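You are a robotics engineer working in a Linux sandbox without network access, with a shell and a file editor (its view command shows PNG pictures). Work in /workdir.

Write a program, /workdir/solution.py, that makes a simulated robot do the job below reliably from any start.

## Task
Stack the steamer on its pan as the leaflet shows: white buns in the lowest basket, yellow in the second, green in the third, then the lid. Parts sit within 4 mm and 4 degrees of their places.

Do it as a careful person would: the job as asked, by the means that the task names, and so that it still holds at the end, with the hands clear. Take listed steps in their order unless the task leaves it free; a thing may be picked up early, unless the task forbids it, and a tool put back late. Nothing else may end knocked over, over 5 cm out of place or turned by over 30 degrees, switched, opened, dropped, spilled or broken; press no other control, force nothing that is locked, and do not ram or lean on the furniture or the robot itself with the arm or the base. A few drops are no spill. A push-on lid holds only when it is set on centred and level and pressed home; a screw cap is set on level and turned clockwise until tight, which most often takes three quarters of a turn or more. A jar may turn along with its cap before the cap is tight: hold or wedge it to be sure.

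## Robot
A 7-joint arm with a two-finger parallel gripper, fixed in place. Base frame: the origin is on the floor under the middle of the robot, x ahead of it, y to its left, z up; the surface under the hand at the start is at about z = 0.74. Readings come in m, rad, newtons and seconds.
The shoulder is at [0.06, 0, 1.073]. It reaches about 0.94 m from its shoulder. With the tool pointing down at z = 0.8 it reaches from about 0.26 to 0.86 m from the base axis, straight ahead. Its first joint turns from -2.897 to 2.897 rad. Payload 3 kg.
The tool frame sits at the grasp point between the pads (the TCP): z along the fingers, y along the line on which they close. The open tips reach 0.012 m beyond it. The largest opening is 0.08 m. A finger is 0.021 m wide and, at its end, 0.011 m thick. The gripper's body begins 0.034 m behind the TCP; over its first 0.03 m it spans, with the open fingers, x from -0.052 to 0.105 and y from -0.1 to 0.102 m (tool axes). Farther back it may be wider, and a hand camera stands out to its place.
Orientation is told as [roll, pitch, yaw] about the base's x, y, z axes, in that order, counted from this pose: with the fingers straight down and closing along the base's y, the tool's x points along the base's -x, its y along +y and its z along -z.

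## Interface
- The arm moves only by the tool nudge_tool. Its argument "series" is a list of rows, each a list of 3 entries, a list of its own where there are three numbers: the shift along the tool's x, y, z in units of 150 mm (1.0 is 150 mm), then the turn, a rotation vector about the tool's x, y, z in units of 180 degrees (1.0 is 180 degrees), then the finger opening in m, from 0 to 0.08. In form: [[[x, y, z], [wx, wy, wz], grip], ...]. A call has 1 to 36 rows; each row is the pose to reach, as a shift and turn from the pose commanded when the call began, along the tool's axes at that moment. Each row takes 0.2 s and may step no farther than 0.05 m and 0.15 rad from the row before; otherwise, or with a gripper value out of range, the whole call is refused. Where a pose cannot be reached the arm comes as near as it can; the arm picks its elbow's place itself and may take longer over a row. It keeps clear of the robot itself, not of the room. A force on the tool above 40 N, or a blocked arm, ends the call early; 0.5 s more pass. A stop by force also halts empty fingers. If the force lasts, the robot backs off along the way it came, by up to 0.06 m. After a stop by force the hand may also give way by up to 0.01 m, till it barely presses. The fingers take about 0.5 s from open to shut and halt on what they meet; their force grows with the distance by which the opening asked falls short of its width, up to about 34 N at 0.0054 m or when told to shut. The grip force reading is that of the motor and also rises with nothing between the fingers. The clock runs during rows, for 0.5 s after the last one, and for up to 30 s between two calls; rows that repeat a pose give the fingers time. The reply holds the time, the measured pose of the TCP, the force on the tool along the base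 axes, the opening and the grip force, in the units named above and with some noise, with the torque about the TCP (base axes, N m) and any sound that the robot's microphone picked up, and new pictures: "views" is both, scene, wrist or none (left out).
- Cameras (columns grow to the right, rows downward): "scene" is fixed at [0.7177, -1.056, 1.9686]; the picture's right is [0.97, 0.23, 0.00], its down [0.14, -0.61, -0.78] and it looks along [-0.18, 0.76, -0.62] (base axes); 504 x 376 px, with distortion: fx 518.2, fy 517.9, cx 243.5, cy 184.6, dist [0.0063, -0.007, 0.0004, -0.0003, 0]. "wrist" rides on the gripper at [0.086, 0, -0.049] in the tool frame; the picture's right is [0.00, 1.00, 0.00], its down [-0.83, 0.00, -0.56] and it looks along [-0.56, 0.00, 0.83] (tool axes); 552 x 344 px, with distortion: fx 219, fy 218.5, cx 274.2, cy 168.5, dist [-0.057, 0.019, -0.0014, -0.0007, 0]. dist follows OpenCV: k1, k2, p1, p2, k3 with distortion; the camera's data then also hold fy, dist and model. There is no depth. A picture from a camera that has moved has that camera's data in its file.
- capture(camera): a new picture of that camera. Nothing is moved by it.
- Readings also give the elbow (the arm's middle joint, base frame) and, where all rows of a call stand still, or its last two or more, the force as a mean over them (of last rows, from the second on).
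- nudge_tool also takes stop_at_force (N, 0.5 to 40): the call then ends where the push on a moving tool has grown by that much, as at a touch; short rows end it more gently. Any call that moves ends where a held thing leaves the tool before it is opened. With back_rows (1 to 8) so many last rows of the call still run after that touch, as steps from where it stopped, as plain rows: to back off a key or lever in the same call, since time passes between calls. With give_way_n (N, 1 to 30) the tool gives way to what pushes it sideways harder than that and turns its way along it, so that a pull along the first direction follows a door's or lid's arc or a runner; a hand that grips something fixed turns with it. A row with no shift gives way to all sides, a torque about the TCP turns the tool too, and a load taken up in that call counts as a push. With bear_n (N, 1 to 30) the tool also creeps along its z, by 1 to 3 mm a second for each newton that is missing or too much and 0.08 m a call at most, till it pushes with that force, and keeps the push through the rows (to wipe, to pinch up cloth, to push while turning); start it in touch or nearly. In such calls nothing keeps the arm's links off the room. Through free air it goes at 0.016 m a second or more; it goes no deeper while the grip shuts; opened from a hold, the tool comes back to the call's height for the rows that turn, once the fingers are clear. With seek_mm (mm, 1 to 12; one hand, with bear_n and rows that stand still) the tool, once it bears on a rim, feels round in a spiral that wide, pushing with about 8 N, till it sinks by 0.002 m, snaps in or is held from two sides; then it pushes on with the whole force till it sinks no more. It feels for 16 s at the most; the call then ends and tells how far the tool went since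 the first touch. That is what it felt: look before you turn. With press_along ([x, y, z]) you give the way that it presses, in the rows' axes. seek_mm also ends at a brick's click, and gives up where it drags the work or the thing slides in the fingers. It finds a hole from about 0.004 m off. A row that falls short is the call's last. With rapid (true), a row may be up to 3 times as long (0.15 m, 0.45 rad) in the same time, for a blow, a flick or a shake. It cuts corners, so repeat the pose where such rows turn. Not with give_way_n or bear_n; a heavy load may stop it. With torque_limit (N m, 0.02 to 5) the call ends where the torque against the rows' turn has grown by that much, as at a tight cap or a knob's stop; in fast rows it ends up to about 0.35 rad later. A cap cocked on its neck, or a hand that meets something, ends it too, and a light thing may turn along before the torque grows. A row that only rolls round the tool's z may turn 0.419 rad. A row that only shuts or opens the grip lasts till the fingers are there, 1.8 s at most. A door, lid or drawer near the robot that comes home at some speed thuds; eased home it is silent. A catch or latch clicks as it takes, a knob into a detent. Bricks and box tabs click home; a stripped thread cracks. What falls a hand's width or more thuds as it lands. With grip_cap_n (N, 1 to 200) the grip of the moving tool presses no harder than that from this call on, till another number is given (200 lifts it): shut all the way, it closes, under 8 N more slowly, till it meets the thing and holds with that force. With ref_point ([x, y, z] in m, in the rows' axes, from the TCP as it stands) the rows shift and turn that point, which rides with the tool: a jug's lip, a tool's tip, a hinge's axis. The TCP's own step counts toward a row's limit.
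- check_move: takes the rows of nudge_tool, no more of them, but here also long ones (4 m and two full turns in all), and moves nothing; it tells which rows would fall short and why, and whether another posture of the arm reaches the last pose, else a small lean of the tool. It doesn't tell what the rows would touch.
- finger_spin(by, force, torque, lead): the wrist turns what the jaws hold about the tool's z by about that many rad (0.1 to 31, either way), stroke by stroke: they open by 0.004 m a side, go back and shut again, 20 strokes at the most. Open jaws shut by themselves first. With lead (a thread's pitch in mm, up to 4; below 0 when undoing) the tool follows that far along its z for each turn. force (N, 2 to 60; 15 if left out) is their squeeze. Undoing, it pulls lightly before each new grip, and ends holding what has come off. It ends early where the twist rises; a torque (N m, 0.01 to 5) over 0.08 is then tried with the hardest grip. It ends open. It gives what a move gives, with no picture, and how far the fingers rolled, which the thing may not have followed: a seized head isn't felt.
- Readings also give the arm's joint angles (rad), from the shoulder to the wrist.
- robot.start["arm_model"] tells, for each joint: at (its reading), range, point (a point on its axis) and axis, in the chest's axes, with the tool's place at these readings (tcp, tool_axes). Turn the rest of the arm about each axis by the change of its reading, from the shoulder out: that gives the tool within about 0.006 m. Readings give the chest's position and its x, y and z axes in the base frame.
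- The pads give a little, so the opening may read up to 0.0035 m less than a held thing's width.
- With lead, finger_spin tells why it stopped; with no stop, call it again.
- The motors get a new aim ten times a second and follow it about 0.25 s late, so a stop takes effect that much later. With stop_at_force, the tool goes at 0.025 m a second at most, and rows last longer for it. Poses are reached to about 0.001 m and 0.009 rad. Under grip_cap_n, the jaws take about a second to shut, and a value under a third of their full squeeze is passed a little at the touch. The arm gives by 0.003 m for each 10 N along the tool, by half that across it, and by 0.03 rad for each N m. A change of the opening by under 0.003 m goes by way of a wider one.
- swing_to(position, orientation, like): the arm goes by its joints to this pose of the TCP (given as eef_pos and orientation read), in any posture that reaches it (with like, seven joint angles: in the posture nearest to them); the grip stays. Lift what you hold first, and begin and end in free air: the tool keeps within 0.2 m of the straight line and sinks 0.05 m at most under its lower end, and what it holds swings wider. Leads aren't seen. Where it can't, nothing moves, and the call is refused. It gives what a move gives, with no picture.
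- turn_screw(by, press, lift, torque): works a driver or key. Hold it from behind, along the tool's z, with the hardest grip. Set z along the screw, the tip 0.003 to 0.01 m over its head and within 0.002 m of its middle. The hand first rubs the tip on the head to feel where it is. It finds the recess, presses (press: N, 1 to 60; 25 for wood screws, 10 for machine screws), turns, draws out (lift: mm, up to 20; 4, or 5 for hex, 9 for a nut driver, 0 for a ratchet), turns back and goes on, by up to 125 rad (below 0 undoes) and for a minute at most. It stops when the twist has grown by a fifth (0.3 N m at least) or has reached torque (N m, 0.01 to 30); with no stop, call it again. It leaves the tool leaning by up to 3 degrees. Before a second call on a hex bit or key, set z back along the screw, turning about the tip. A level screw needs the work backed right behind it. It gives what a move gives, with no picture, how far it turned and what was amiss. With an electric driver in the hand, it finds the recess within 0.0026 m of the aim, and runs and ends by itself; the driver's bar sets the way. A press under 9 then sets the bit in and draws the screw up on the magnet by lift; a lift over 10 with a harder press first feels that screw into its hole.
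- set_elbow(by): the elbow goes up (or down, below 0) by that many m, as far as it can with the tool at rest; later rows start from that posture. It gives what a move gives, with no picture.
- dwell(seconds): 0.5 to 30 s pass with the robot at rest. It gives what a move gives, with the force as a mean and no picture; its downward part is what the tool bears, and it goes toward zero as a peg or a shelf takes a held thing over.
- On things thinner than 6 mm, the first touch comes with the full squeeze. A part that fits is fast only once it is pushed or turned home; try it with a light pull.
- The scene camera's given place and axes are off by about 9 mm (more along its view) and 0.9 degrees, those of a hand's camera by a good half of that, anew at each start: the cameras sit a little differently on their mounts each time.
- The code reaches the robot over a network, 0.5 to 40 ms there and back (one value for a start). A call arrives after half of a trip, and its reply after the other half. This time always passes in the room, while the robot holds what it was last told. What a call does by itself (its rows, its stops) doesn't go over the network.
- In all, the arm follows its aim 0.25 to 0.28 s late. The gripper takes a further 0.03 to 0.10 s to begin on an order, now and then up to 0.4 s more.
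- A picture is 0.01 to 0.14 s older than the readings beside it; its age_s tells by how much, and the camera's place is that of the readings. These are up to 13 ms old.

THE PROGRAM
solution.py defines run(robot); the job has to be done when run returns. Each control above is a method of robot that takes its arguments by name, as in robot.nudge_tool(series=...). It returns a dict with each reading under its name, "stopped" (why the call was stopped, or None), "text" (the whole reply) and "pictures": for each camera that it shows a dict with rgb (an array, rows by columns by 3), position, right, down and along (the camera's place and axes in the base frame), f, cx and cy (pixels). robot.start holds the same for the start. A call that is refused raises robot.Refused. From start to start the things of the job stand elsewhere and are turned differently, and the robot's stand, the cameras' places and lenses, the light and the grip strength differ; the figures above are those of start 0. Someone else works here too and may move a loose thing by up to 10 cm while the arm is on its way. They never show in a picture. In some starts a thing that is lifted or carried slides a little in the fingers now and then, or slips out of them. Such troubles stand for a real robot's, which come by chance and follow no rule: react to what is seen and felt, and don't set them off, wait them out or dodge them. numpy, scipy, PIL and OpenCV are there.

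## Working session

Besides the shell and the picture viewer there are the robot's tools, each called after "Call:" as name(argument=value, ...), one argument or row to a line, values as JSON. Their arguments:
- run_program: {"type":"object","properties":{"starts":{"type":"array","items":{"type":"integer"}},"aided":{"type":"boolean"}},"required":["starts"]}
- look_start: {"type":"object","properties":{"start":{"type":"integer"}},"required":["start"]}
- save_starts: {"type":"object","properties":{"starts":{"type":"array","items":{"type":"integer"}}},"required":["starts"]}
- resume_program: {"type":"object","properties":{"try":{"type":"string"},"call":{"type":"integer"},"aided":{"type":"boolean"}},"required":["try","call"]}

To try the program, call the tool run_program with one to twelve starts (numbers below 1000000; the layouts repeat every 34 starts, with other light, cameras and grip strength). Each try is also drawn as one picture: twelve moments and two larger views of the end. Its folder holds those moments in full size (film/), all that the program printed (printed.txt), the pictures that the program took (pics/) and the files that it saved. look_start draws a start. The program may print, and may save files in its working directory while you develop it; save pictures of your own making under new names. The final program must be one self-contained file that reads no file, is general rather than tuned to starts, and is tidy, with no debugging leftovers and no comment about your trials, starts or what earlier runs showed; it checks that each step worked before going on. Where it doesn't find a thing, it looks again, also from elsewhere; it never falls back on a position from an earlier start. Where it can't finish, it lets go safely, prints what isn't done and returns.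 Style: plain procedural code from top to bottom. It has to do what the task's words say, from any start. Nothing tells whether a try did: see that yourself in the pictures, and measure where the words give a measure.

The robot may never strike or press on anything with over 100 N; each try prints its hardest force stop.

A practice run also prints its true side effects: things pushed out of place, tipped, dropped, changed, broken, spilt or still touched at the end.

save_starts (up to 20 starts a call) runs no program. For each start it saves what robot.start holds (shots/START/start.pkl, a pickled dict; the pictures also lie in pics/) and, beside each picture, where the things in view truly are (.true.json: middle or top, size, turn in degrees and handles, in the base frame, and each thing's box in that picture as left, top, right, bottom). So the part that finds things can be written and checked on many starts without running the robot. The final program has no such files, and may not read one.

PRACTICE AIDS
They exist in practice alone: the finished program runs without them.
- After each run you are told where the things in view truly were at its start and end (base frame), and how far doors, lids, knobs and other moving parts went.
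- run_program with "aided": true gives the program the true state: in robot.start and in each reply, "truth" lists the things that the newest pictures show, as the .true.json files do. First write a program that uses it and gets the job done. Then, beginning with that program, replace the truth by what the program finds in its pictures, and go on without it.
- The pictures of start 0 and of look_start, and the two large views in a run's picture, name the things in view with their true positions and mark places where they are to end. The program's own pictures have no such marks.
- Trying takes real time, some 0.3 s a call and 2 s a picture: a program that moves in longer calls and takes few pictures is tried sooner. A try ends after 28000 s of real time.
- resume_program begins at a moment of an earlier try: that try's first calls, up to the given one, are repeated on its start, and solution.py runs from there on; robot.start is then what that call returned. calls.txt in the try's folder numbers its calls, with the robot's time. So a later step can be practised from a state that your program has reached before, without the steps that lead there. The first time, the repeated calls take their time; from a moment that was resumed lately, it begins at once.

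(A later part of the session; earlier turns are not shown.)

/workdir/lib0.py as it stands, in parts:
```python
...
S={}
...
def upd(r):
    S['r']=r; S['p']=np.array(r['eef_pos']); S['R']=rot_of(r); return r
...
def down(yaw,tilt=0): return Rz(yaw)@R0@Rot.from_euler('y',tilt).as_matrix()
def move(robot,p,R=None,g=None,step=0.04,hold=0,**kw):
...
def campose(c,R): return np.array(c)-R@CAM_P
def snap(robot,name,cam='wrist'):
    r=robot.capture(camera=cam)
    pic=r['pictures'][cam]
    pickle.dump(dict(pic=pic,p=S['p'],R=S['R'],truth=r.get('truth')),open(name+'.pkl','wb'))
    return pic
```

Call:
run_program(
  starts=[1],
  aided=true,
)

```text
start 1: the program ran to its end; ended at 2 s after 2 calls; force stops 0; side effects: none; picture: runs/004_start1/film.png
truly, at the start (base frame, m): steamer pan middle [0.379, -0.245, 0.775], turned -95.0 degrees; steamer basket middle [0.425, -0.037, 0.766], turned -85.0 degrees; white bun middle [0.343, -0.398, 0.756], turned 121.0 degrees; white bun middle [0.582, -0.429, 0.76], turned -156.0 degrees; white bun middle [0.644, -0.632, 0.756], turned -87.0 degrees; steamer basket middle [0.481, 0.218, 0.766], turned -132.0 degrees; yellow bun middle [0.43, -0.465, 0.76], turned -73.0 degrees; yellow bun middle [0.326, -0.618, 0.756], turned -60.0 degrees; yellow bun middle [0.69, -0.529, 0.756], turned 85.0 degrees; steamer basket middle [0.618, -0.027, 0.766], turned 93.0 degrees; green bun middle [0.339, -0.526, 0.756], turned -105.0 degrees; green bun middle [0.45, -0.386, 0.76], turned -96.0 degrees; green bun middle [0.667, -0.372, 0.756], turned -123.0 degrees; woven lid middle [0.611, -0.243, 0.763], turned -89.0 degrees; leaflet middle [0.819, -0.238, 0.873], turned -89.0 degrees
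truly, at the end (base frame, m): steamer pan middle [0.379, -0.245, 0.775], turned -95.0 degrees; steamer basket middle [0.425, -0.037, 0.766], turned -85.0 degrees; white bun middle [0.343, -0.398, 0.756], turned 121.0 degrees; white bun middle [0.582, -0.429, 0.76], turned -156.0 degrees; white bun middle [0.644, -0.632, 0.756], turned -87.0 degrees; steamer basket middle [0.481, 0.218, 0.766], turned -132.0 degrees; yellow bun middle [0.43, -0.465, 0.76], turned -73.0 degrees; yellow bun middle [0.326, -0.618, 0.756], turned -60.0 degrees; yellow bun middle [0.69, -0.529, 0.756], turned 85.0 degrees; steamer basket middle [0.618, -0.027, 0.766], turned 93.0 degrees; green bun middle [0.339, -0.526, 0.756], turned -105.0 degrees; green bun middle [0.45, -0.386, 0.76], turned -96.0 degrees; green bun middle [0.667, -0.372, 0.756], turned -123.0 degrees; woven lid middle [0.611, -0.243, 0.763], turned -89.0 degrees; leaflet middle [0.819, -0.238, 0.873], turned -89.0 degrees; bun tray middle [0.5, -0.465, 0.746], turned -90.0 degrees
 basket', 'centre': [0.425, -0.037, 0.766], 'size': [0.163, 0.163, 0.052], 'yaw': -85.0, 'tilt': 0, 'foot_top_z': [0.74, 0.792]}, {'name': 'white bun', 'centre': [0.343, -0.398, 0.756], 'size': [0.049, 0.049, 0.032], 'yaw': 121.0, 'tilt': 0, 'foot_top_z': [0.74, 0.772]}, {'name': 'white bun', 'centre': [0.582, -0.429, 0.76], 'size': [0.049, 0.049, 0.032], 'yaw': -156.0, 'tilt': 0, 'foot_top_z': [0.744, 0.776]}, {'name': 'white bun', 'centre': [0.644, -0.632, 0.756], 'size': [0.049, 0.049, 0.032], 'yaw': -87.0, 'tilt': 0, 'foot_top_z': [0.74, 0.772]}, {'name': 'steamer basket', 'centre': [0.481, 0.218, 0.766], 'size': [0.163, 0.163, 0.052], 'yaw': -132.0, 'tilt': 0, 'foot_top_z': [0.74, 0.792]}, {'name': 'yellow bun', 'centre': [0.43, -0.465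, 0.76], 'size': [0.049, 0.049, 0.032], 'yaw': -73.0, 'tilt': 0, 'foot_top_z': [0.744, 0.776]}, {'name': 'yellow bun', 'centre': [0.326, -0.618, 0.756], 'size': [0.049, 0.049, 0.032], 'yaw': -60.0, 'tilt': 0, 'foot_top_z': [0.74, 0.772]}, {'name': 'yellow bun', 'centre': [0.69, -0.529, 0.756], 'size': [0.049, 0.049, 0.032], 'yaw': 85.0, 'tilt': 0, 'foot_top_z': [0.74, 0.772]}, {'name': 'steamer basket', 'centre': [0.618, -0.027, 0.766], 'size': [0.163, 0.163, 0.052], 'yaw': 93.0, 'tilt': 0, 'foot_top_z': [0.74, 0.792]}, {'name': 'green bun', 'centre': [0.339, -0.526, 0.756], 'size': [0.049, 0.049, 0.032], 'yaw': -105.0, 'tilt': 0, 'foot_top_z': [0.74, 0.772]}, {'name': 'green bun', 'centre': [0.45, -0.386, 0.76], 'size': [0.049, 0.049, 0.032], 'yaw': -96.0, 'tilt': 0, 'foot_top_z': [0.744, 0.776]}, {'name': 'green bun', 'centre': [0.667, -0.372, 0.756], 'size': [0.049, 0.049, 0.032], 'yaw': -123.0, 'tilt': 0, 'foot_top_z': [0.74, 0.772]}, {'name': 'woven lid', 'centre': [0.611, -0.243, 0.763], 'size': [0.15, 0.15, 0.046], 'yaw': -89.0, 'tilt': 0, 'foot_top_z': [0.74, 0.786]}, {'name': 'leaflet', 'centre': [0.819, -0.238, 0.873], 'size': [0.42, 0.193, 0.265], 'yaw': -89.0, 'tilt': 0, 'foot_top_z': [0.74, 1.005]}]
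[ 0.86503215  0.         -0.50168503]
[ 0.69875176 -0.238       0.99328513]
t: 2.0
eef_pos: [0.6977, -0.2371, 0.9951]
orientation: [0.0, -0.45, -0.001]
contact_force: [-0.1, 0.4, -0.4]
wrist_torque: [0.0, -0.03, -0.02]
grip_width: 0.0801
grip_force: 0.0
joint angles: [-0.122, 0.333, -0.248, 1.972, 0.518, 0.469, -0.759]
elbow: [0.2335, -0.0428, 1.3448]
joints allow a turn about the tool's z of: [3.142, -3.84]
chest position: [0.0, 0.0, 1.0729]
chest axes: [[1.0, 0.0, 0.0], [0.0, 1.0, -0.0001], [0.0, 0.0001, 1.0]]
```

```bash
cd /workdir; ls -R runs/004_start1; cat runs/004_start1/calls.txt; cut -c1-300 runs/004_start1/printed.txt
```

```text
runs/004_start1:
calls.txt
film
film.png
l0.pkl
pics
printed.txt
solution.py

runs/004_start1/film:
00_0s.png
01_0s.png
02_0s.png
03_0s.png
04_0s.png
05_0s.png
06_2s.png
07_2s.png
08_2s.png
09_2s.png
10_2s.png
11_2s.png

runs/004_start1/pics:
000_scene.json
000_scene.png
000_wrist.json
000_wrist.png
002_wrist.json
002_wrist.png
1 2.0 s nudge_tool
2 2.0 s capture
[{'name': 'steamer pan', 'centre': [0.379, -0.245, 0.775], 'size': [0.163, 0.219, 0.07], 'yaw': -95.0, 'tilt': 0, 'foot_top_z': [0.74, 0.81]}, {'name': 'steamer basket', 'centre': [0.425, -0.037, 0.766], 'size': [0.163, 0.163, 0.052], 'yaw': -85.0, 'tilt': 0, 'foot_top_z': [0.74, 0.792]}, {'name': '
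[ 0.86503215  0.         -0.50168503]
[ 0.69875176 -0.238       0.99328513]
t: 2.0
eef_pos: [0.6977, -0.2371, 0.9951]
orientation: [0.0, -0.45, -0.001]
contact_force: [-0.1, 0.4, -0.4]
wrist_torque: [0.0, -0.03, -0.02]
grip_width: 0.0801
grip_force: 0.0
joint angles: [-0.122, 0.333, -0.248, 1.972, 0.518, 0.469, -0.759]
elbow: [0.2335, -0.0428, 1.3448]
joints allow a turn about the tool's z of: [3.142, -3.84]
chest position: [0.0, 0.0, 1.0729]
chest axes: [[1.0, 0.0, 0.0], [0.0, 1.0, -0.0001], [0.0, 0.0001, 1.0]]
```

View /workdir/runs/004_start1/film.png

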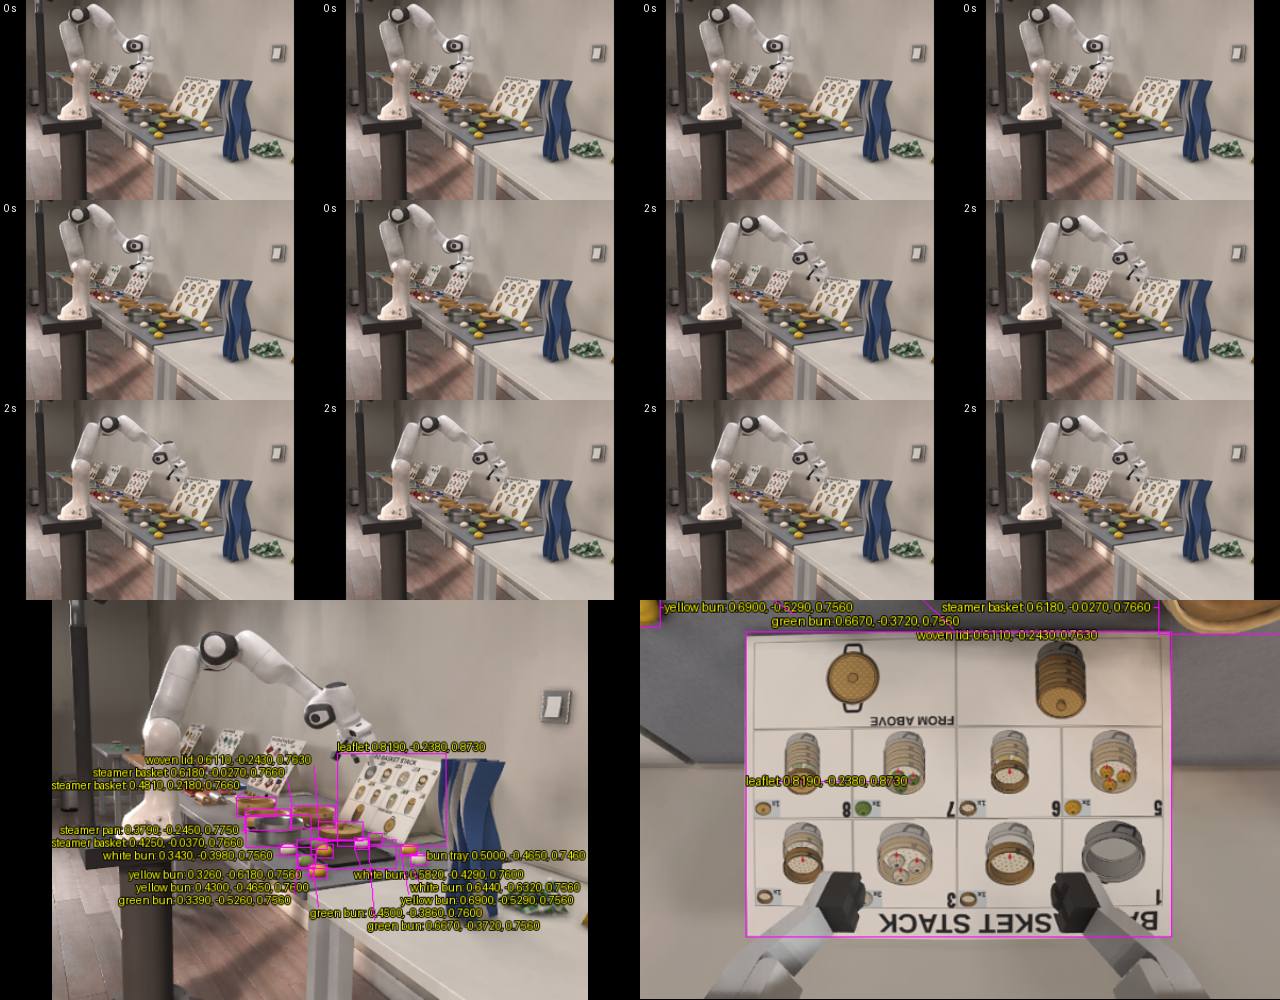

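```bash
cd /workdir; cat lib0.py > solution.py; cat >> solution.py <<'E'
def run(robot):
    upd(robot.start); S['g']=0.08
    k=0
    R=down(0,-0.45)
    n=np.array([-0.866,0,0.5]); u=np.array([0.5,0,0.866]); b=np.array([0.722,-0.238,0.74])
    move(robot,campose([0.6,-0.238,1.0],R),R)
    for (s,y) in [(0.22,0.1),(0.22,0),(0.22,-0.1),(0.14,-0.1),(0.14,0),(0.14,0.1),(0.075,0.1),(0.075,-0.1)]:
        c=b+u*s+[0,y,0]+n*0.135
        r=move(robot,campose(c,R),R,hold=1)
        snap(robot,f'l{k}'); k+=1
    move(robot,campose([0.6,-0.238,1.05],R),R)
    # parts
    for name,xy in [('pan',(0.379,-0.245)),('b1',(0.425,-0.037)),('lid',(0.611,-0.243)),('bun',(0.582,-0.429))]:
        for j,(t,dist) in enumerate([(0.595,0.22),(0,0.2)]):
            R=down(0,t); a=R@CAM_R[:,2]
            c=np.array([*xy,0.78])-a*dist
            move(robot,campose(c+[0,0,0.05],R),R)
            r=move(robot,campose(c,R),R,hold=1); print(name,r['eef_pos'],campose(c,R))
            snap(robot,f'{name}{j}')
        move(robot,S['p']+[0,0,0.08],R)
E
```

```text
(no output)
```

Call:
run_program(
  starts=[1],
  aided=true,
)

```text
start 1: the program ran to its end; ended at 44 s after 46 calls; force stops 0; side effects: none; picture: runs/005_start1/film.png
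truly, at the start (base frame, m): steamer pan middle [0.379, -0.245, 0.775], turned -95.0 degrees; steamer basket middle [0.425, -0.037, 0.766], turned -85.0 degrees; white bun middle [0.343, -0.398, 0.756], turned 121.0 degrees; white bun middle [0.582, -0.429, 0.76], turned -156.0 degrees; white bun middle [0.644, -0.632, 0.756], turned -87.0 degrees; steamer basket middle [0.481, 0.218, 0.766], turned -132.0 degrees; yellow bun middle [0.43, -0.465, 0.76], turned -73.0 degrees; yellow bun middle [0.326, -0.618, 0.756], turned -60.0 degrees; yellow bun middle [0.69, -0.529, 0.756], turned 85.0 degrees; steamer basket middle [0.618, -0.027, 0.766], turned 93.0 degrees; green bun middle [0.339, -0.526, 0.756], turned -105.0 degrees; green bun middle [0.45, -0.386, 0.76], turned -96.0 degrees; green bun middle [0.667, -0.372, 0.756], turned -123.0 degrees; woven lid middle [0.611, -0.243, 0.763], turned -89.0 degrees; leaflet middle [0.819, -0.238, 0.873], turned -89.0 degrees
truly, at the end (base frame, m): steamer pan middle [0.379, -0.245, 0.775], turned -95.0 degrees; steamer basket middle [0.425, -0.037, 0.766], turned -85.0 degrees; white bun middle [0.343, -0.398, 0.756], turned 121.0 degrees; white bun middle [0.582, -0.429, 0.76], turned -156.0 degrees; white bun middle [0.644, -0.632, 0.756], turned -87.0 degrees; steamer basket middle [0.481, 0.218, 0.766], turned -132.0 degrees; yellow bun middle [0.43, -0.465, 0.76], turned -73.0 degrees; yellow bun middle [0.326, -0.618, 0.756], turned -60.0 degrees; yellow bun middle [0.69, -0.529, 0.756], turned 85.0 degrees; steamer basket middle [0.618, -0.027, 0.766], turned 93.0 degrees; green bun middle [0.339, -0.526, 0.756], turned -105.0 degrees; green bun middle [0.45, -0.386, 0.76], turned -96.0 degrees; green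 bun middle [0.667, -0.372, 0.756], turned -123.0 degrees; woven lid middle [0.611, -0.243, 0.763], turned -89.0 degrees; bun tray middle [0.5, -0.465, 0.746], turned -90.0 degrees; leaflet middle [0.819, -0.238, 0.873], turned -89.0 degrees
pan [0.4216, -0.2444, 0.9103] [ 0.42270269 -0.245       0.9112135 ]
pan [0.3528, -0.2443, 0.896] [ 0.35286 -0.245    0.8966 ]
b1 [0.4701, -0.0349, 0.9134] [ 0.46870269 -0.037       0.9112135 ]
b1 [0.3982, -0.0359, 0.8969] [ 0.39886 -0.037    0.8966 ]
lid [0.6542, -0.2436, 0.9094] [ 0.65470269 -0.243       0.9112135 ]
lid [0.5866, -0.2448, 0.8966] [ 0.58486 -0.243    0.8966 ]
bun [0.6217, -0.4192, 0.9504] [ 0.62570269 -0.429       0.9112135 ]
bun [0.5561, -0.4298, 0.8991] [ 0.55586 -0.429    0.8966 ]
```

```bash
cd /workdir; python3 -c "
import pickle,cv2,numpy as np
L=lambda n: pickle.load(open(f'runs/005_start1/{n}.pkl','rb'))['pic']['rgb'][:,:,::-1]
ims=[cv2.resize(L(f'l{k}')[::-1,::-1][60:],None,fx=1.7,fy=1.7,interpolation=cv2.INTER_CUBIC) for k in [0,2,5,3,6,7]]
cv2.imwrite('tmp/a.png',np.vstack([np.hstack(ims[i:i+2]) for i in (0,2,4)]))
ims=[cv2.resize(L(f'{n}{k}'),None,fx=1.5,fy=1.5,interpolation=cv2.INTER_CUBIC) for n in ['pan','b1','lid','bun'] for k in (0,1)]
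cv2.imwrite('tmp/b.png',np.vstack([np.hstack(ims[i:i+2]) for i in (0,2,4,6)]))
"
```

```text
(no output)
```

View /workdir/tmp/a.png

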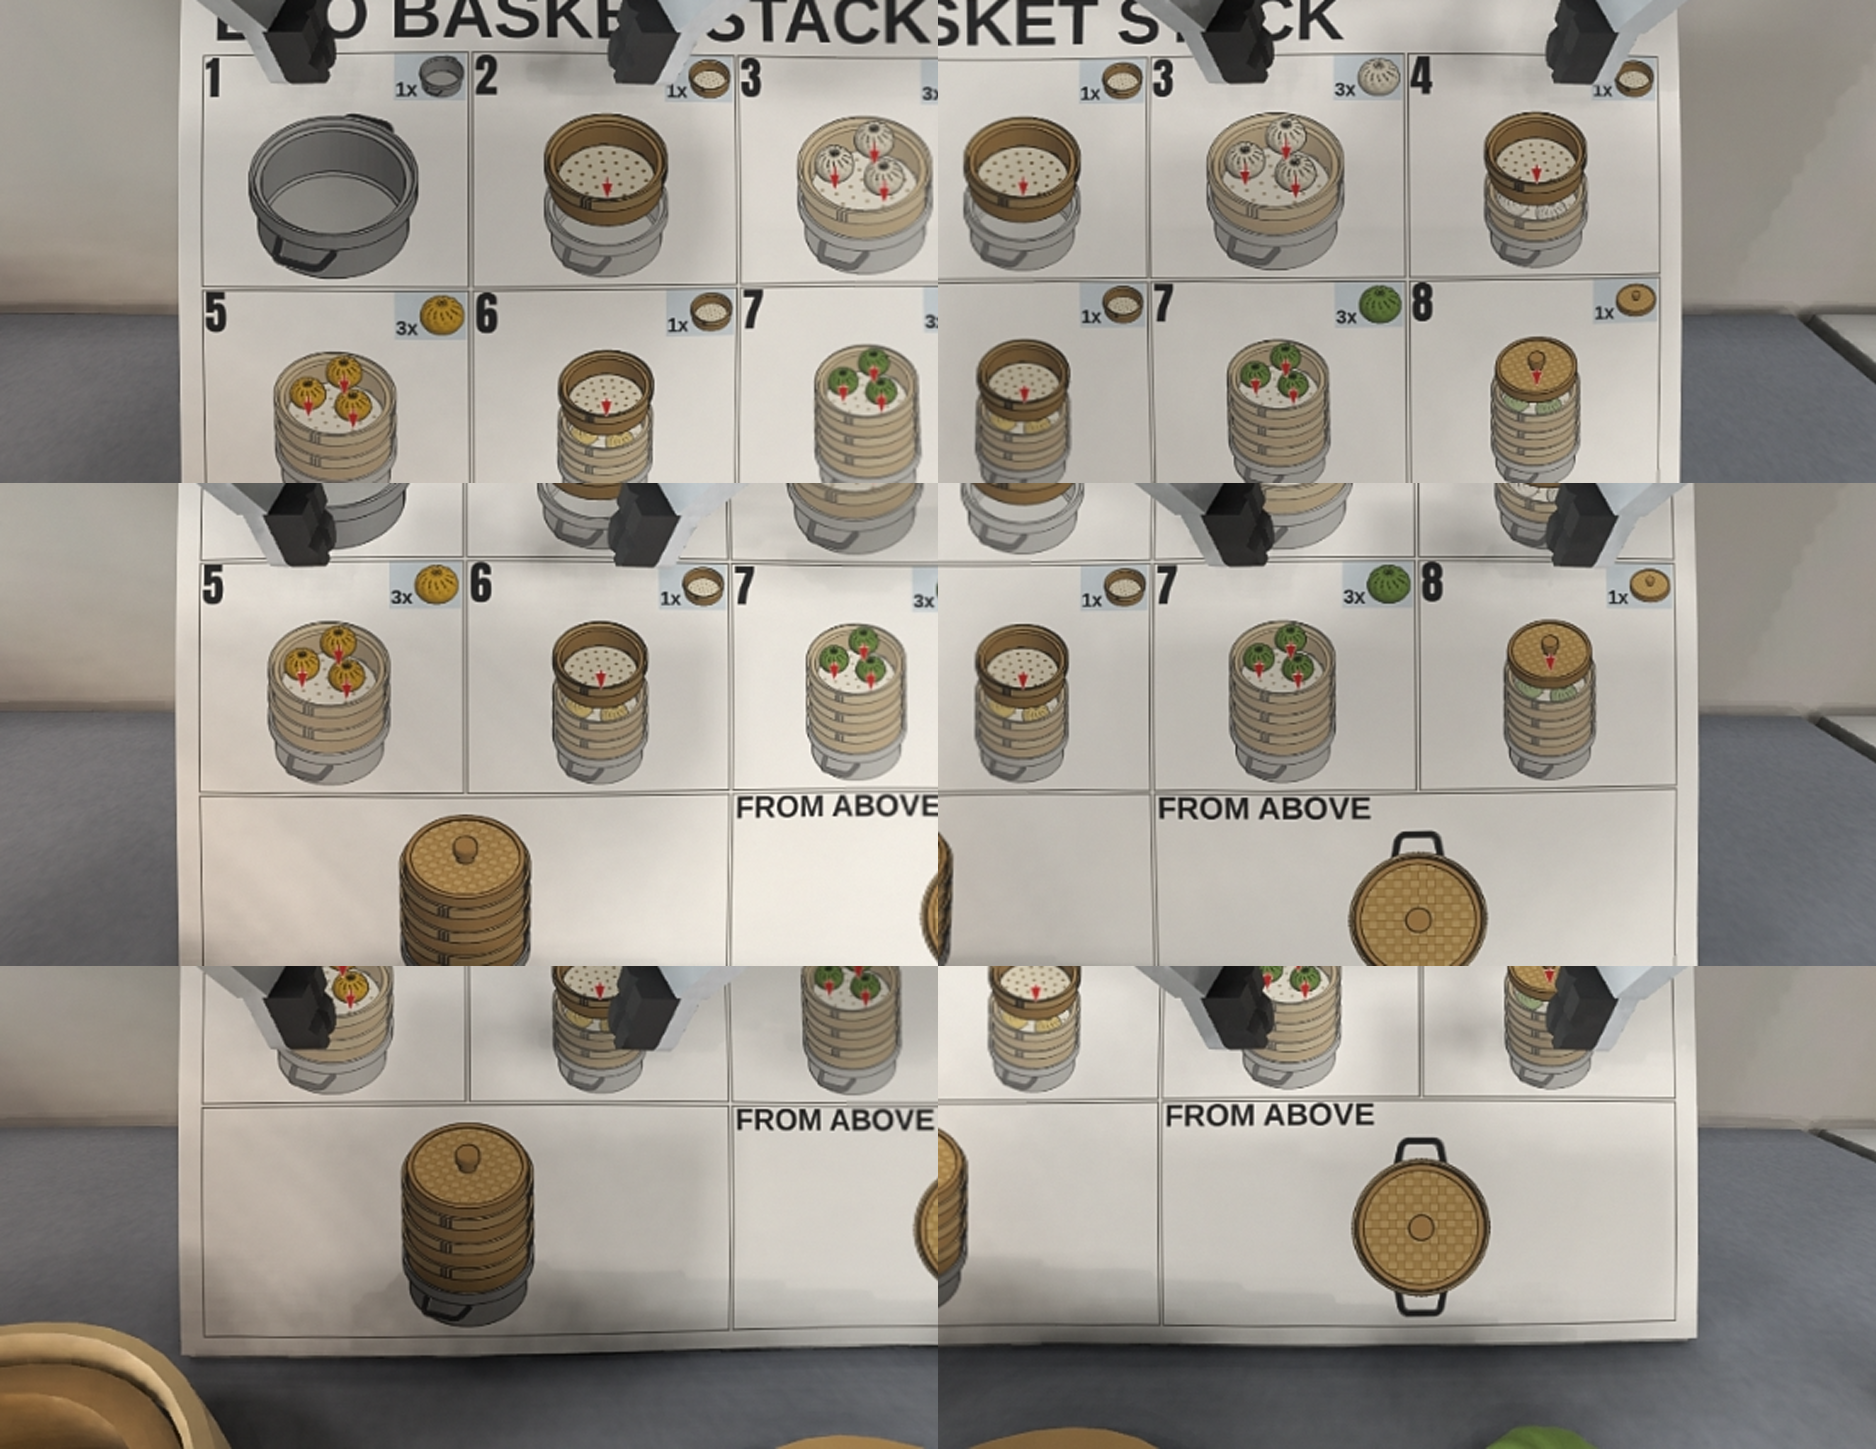

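View /workdir/tmp/b.png

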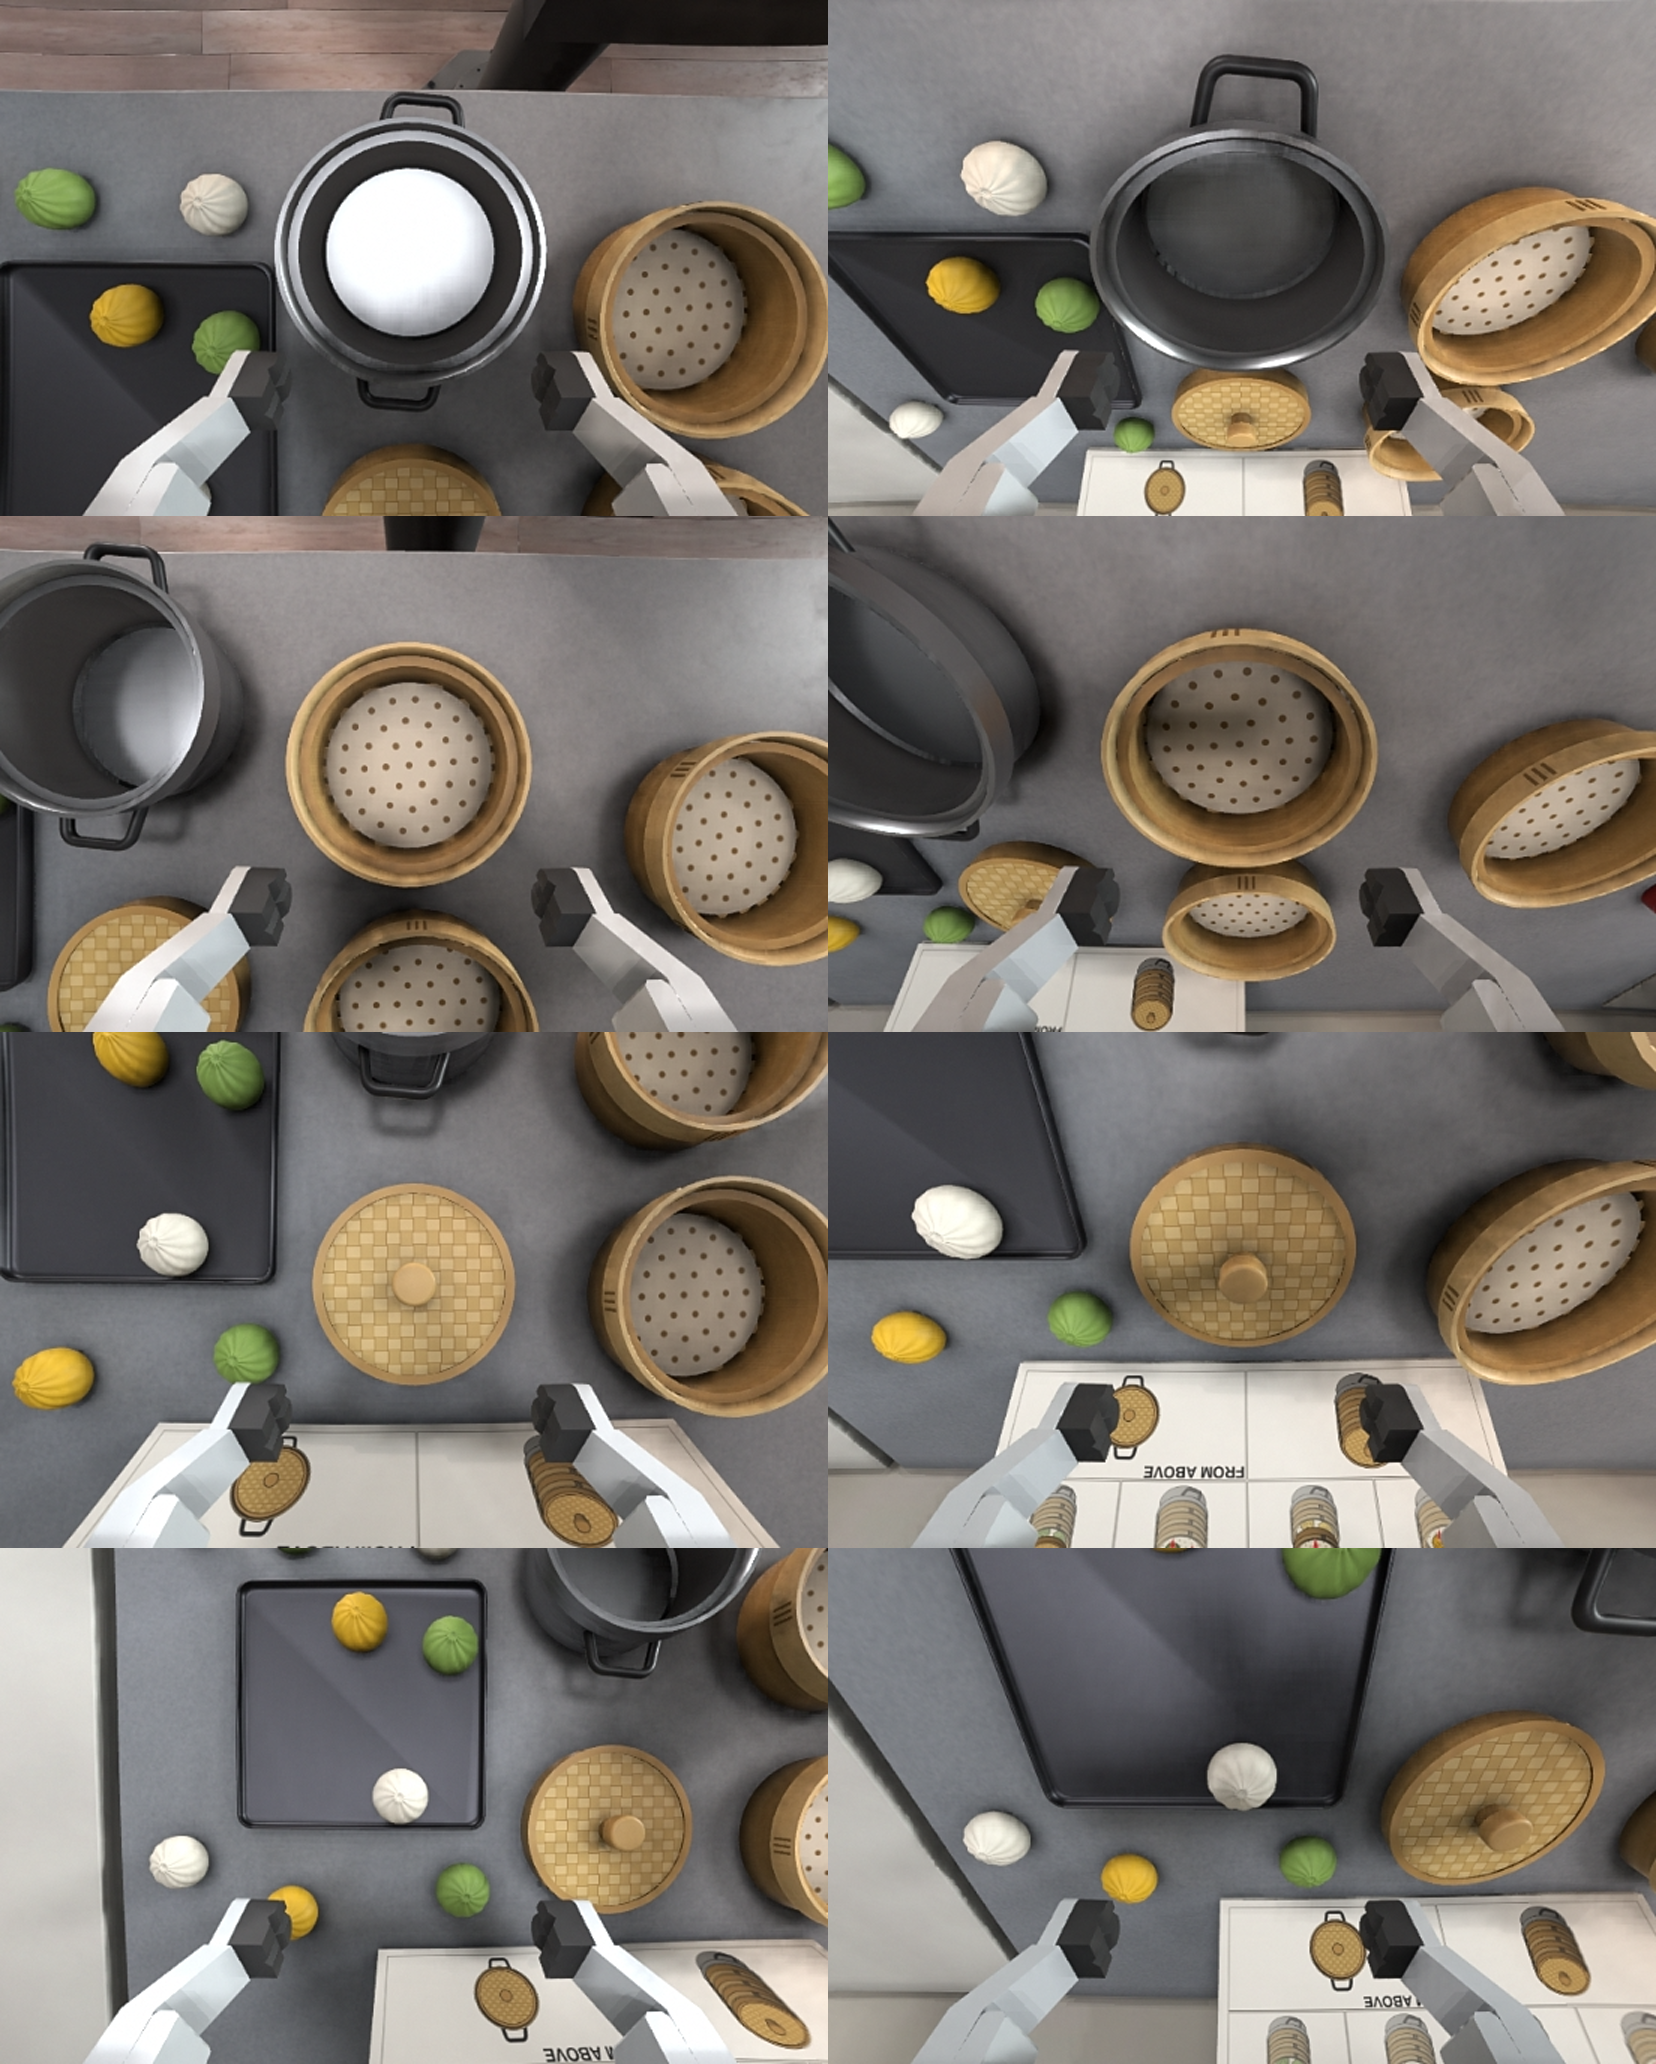

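```bash
cd /workdir; cat lib0.py > solution.py; cat >> solution.py <<'E'
def run(robot):
    upd(robot.start); S['g']=0.08
    k=0
    xy=(0.425,-0.037)
    for yaw,t,dist in [(0,0.595,0.2),(0,0.595,0.32),(0,0,0.2),(0.8,0.2,0.2),(1.6,0.2,0.2),(2.4,0.2,0.2),(3.14,0.2,0.2),(1.6,-0.3,0.24),(0,-0.3,0.24),(-0.8,0.2,0.2),(-1.6,0.2,0.2),(-1.6,0.595,0.16)]:
        R=down(yaw,t); a=R@CAM_R[:,2]
        c=np.array([*xy,0.78])-a*dist
        move(robot,[S['p'][0],S['p'][1],max(S['p'][2],0.95)])
        r=move(robot,campose(c,R),R,hold=2); print(r['eef_pos'],campose(c,R),r['joint angles'])
        snap(robot,f'c{k}'); k+=1
    # side views from the near side, low
    move(robot,[0.42,-0.037,1.0],down(0))
    for k,(xy,yaw) in enumerate([((0.425,-0.037),0.5),((0.379,-0.245),1.2)]):
        R=down(yaw,-0.2); a=R@CAM_R[:,2]
        c=np.array([*xy,0.80])-np.array([np.cos(yaw),np.sin(yaw),0])*0.24+[0,0,0.03+0.02*k]
        p=campose(c,R); print(p)
        move(robot,[p[0],p[1],0.95],R)
        r=move(robot,p,R,hold=2,stop_at_force=5); print(r['eef_pos'],r['orientation'])
        snap(robot,f's{k}')
        move(robot,[p[0],p[1],0.95],R)
E
```

```text
(no output)
```

Call:
run_program(
  starts=[1],
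)

```text
start 1: the program ran to its end; ended at 55 s after 45 calls; force stops 0; side effects: none; picture: runs/006_start1/film.png
truly, at the start (base frame, m): steamer pan middle [0.379, -0.245, 0.775], turned -95.0 degrees; steamer basket middle [0.425, -0.037, 0.766], turned -85.0 degrees; white bun middle [0.343, -0.398, 0.756], turned 121.0 degrees; white bun middle [0.582, -0.429, 0.76], turned -156.0 degrees; white bun middle [0.644, -0.632, 0.756], turned -87.0 degrees; steamer basket middle [0.481, 0.218, 0.766], turned -132.0 degrees; yellow bun middle [0.43, -0.465, 0.76], turned -73.0 degrees; yellow bun middle [0.326, -0.618, 0.756], turned -60.0 degrees; yellow bun middle [0.69, -0.529, 0.756], turned 85.0 degrees; steamer basket middle [0.618, -0.027, 0.766], turned 93.0 degrees; green bun middle [0.339, -0.526, 0.756], turned -105.0 degrees; green bun middle [0.45, -0.386, 0.76], turned -96.0 degrees; green bun middle [0.667, -0.372, 0.756], turned -123.0 degrees; woven lid middle [0.611, -0.243, 0.763], turned -89.0 degrees; leaflet middle [0.819, -0.238, 0.873], turned -89.0 degrees
truly, at the end (base frame, m): steamer pan middle [0.379, -0.245, 0.775], turned -95.0 degrees; steamer basket middle [0.425, -0.037, 0.766], turned -85.0 degrees; white bun middle [0.343, -0.398, 0.756], turned 121.0 degrees; white bun middle [0.582, -0.429, 0.76], turned -156.0 degrees; white bun middle [0.644, -0.632, 0.756], turned -87.0 degrees; steamer basket middle [0.481, 0.218, 0.766], turned -132.0 degrees; yellow bun middle [0.43, -0.465, 0.76], turned -73.0 degrees; yellow bun middle [0.326, -0.618, 0.756], turned -60.0 degrees; yellow bun middle [0.69, -0.529, 0.756], turned 85.0 degrees; steamer basket middle [0.618, -0.027, 0.766], turned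 93.0 degrees; green bun middle [0.339, -0.526, 0.756], turned -105.0 degrees; green bun middle [0.45, -0.386, 0.76], turned -96.0 degrees; green bun middle [0.667, -0.372, 0.756], turned -123.0 degrees; woven lid middle [0.611, -0.243, 0.763], turned -89.0 degrees; bun tray middle [0.5, -0.465, 0.746], turned -90.0 degrees
[0.4679, -0.0378, 0.8919] [ 0.46870752 -0.037       0.89121381] [0.079, 0.222, -0.154, 2.255, -0.012, 1.257, -0.08]
[0.4671, -0.0369, 1.0114] [ 0.46867853 -0.037       1.01121192] [0.082, 0.028, -0.152, 2.159, -0.038, 1.552, -0.063]
[0.4011, -0.0358, 0.8953] [ 0.39886 -0.037    0.8966 ] [0.044, -0.264, -0.173, 2.902, -0.091, 0.499, -0.044]
[0.4247, -0.0375, 0.9002] [ 0.42329021 -0.03876046  0.89946898] [0.127, -0.154, -0.195, 2.728, -0.276, 0.719, -0.641]
[0.4273, -0.0389, 0.8988] [ 0.42507166 -0.03945305  0.89946898] [0.162, -0.197, -0.251, 2.812, -0.497, 0.548, -1.255]
[0.4258, -0.0394, 0.9008] [ 0.42680964 -0.03865765  0.89946898] [0.243, -0.25, -0.421, 2.892, -0.604, 0.37, -2.025]
[0.4287, -0.0367, 0.898] [ 0.42745409 -0.03700391  0.89946898] [0.496, -0.276, -0.744, 2.918, -0.527, 0.271, -2.89]
[0.4277, -0.1288, 0.9094] [ 0.42764676 -0.12760542  0.90868015] [0.443, -0.173, -0.883, 2.663, 0.208, 0.731, -2.192]
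[0.3572, -0.0603, 0.918] [ 0.33435593 -0.037       0.90868015] [-1.246, -1.349, 1.29, 3.035, 1.573, 1.377, -1.585]
[0.4227, -0.0354, 0.8997] [ 0.42329021 -0.03523954  0.89946898] [-1.597, -1.326, 1.456, 2.599, 1.293, 1.616, -0.25]
[0.4252, -0.0354, 0.8995] [ 0.42507166 -0.03454695  0.89946898] [-1.576, -1.393, 1.436, 2.676, 1.463, 1.651, 0.49]
[0.4269, -0.0804, 0.849] [ 0.42372348 -0.08069854  0.85121445] [-2.053, -1.154, 1.639, 2.543, 1.494, 1.777, 0.188]
[ 0.29689096 -0.10698629  0.7990623 ]
[0.3027, -0.1062, 0.9487] [0.005, -0.187, 0.48]
[ 0.3261032  -0.38105858  0.8190623 ]
[0.326, -0.3809, 0.8185] [-0.003, -0.2, 1.2]
```

```bash
cd /workdir; cat > tmp/vis.py <<'E'
import pickle,cv2,numpy as np
from scipy.spatial.transform import Rotation as Rot
def load(f):
    d=pickle.load(open(f,'rb')); return d
def cam(pic,corr=None):
    R=np.array([pic['right'],pic['down'],pic['along']]).T
    u,_,vt=np.linalg.svd(R); R=u@vt
    p=np.array(pic['position'])
    if corr is not None:
        p=p+R@corr[:3]; R=R@Rot.from_rotvec(corr[3:6]).as_matrix()
    return dict(p=p,R=R,f=np.array([pic['f'],pic['fy']]),c=np.array([pic['cx'],pic['cy']]),d=np.array(pic['dist']),rgb=pic['rgb'])
def proj(C,P):
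    q=(np.asarray(P)-C['p'])@C['R']; x=q[...,0]/q[...,2]; y=q[...,1]/q[...,2]
    k1,k2,p1,p2,k3=C['d']; r2=x*x+y*y; s=1+r2*(k1+r2*(k2+r2*k3))
    return np.stack([x*s+2*p1*x*y+p2*(r2+2*x*x),y*s+p1*(r2+2*y*y)+2*p2*x*y],-1)*C['f']+C['c']
def rays(C,uv):
    K=np.array([[C['f'][0],0,C['c'][0]],[0,C['f'][1],C['c'][1]],[0,0,1]])
    n=cv2.undistortPointsIter(np.asarray(uv,float).reshape(-1,1,2),K,C['d'],None,None,(3,30,1e-9)).reshape(-1,2)
    return np.c_[n,np.ones(len(n))]@C['R'].T
def onplane(C,uv,z):
    d=rays(C,uv); return C['p']+d*((z-C['p'][2])/d[:,2])[:,None]
def ortho(C,xy,z,half,res):
    g=np.arange(-half,half+1e-9,res); X,Y=np.meshgrid(xy[0]+g,xy[1]-g)
    uv=proj(C,np.stack([X,Y,X*0+z],-1)).astype(np.float32)
    return cv2.remap(C['rgb'],uv[...,0],uv[...,1],cv2.INTER_CUBIC)
E
cd /workdir; python3 -c "
import sys; sys.path.insert(0,'tmp')
from vis import *
L=lambda n: load(f'runs/006_start1/{n}.pkl')['pic']
a=ortho(cam(L('c0')),(0.425,-0.037),0.748,0.09,0.0003)
b=ortho(cam(L('c11')),(0.425,-0.037),0.748,0.09,0.0003)
c=ortho(cam(L('c0')),(0.425,-0.037),0.792,0.09,0.0003)
top=np.hstack([a,b,c])
s=cv2.resize(L('s1')['rgb'][::-1,::-1],None,fx=1803/552,fy=1803/552,interpolation=cv2.INTER_CUBIC)[250:900]
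cv2.imwrite('tmp/a.png',np.vstack([top,s])[:,:,::-1])
"
```

```text
(no output)
```

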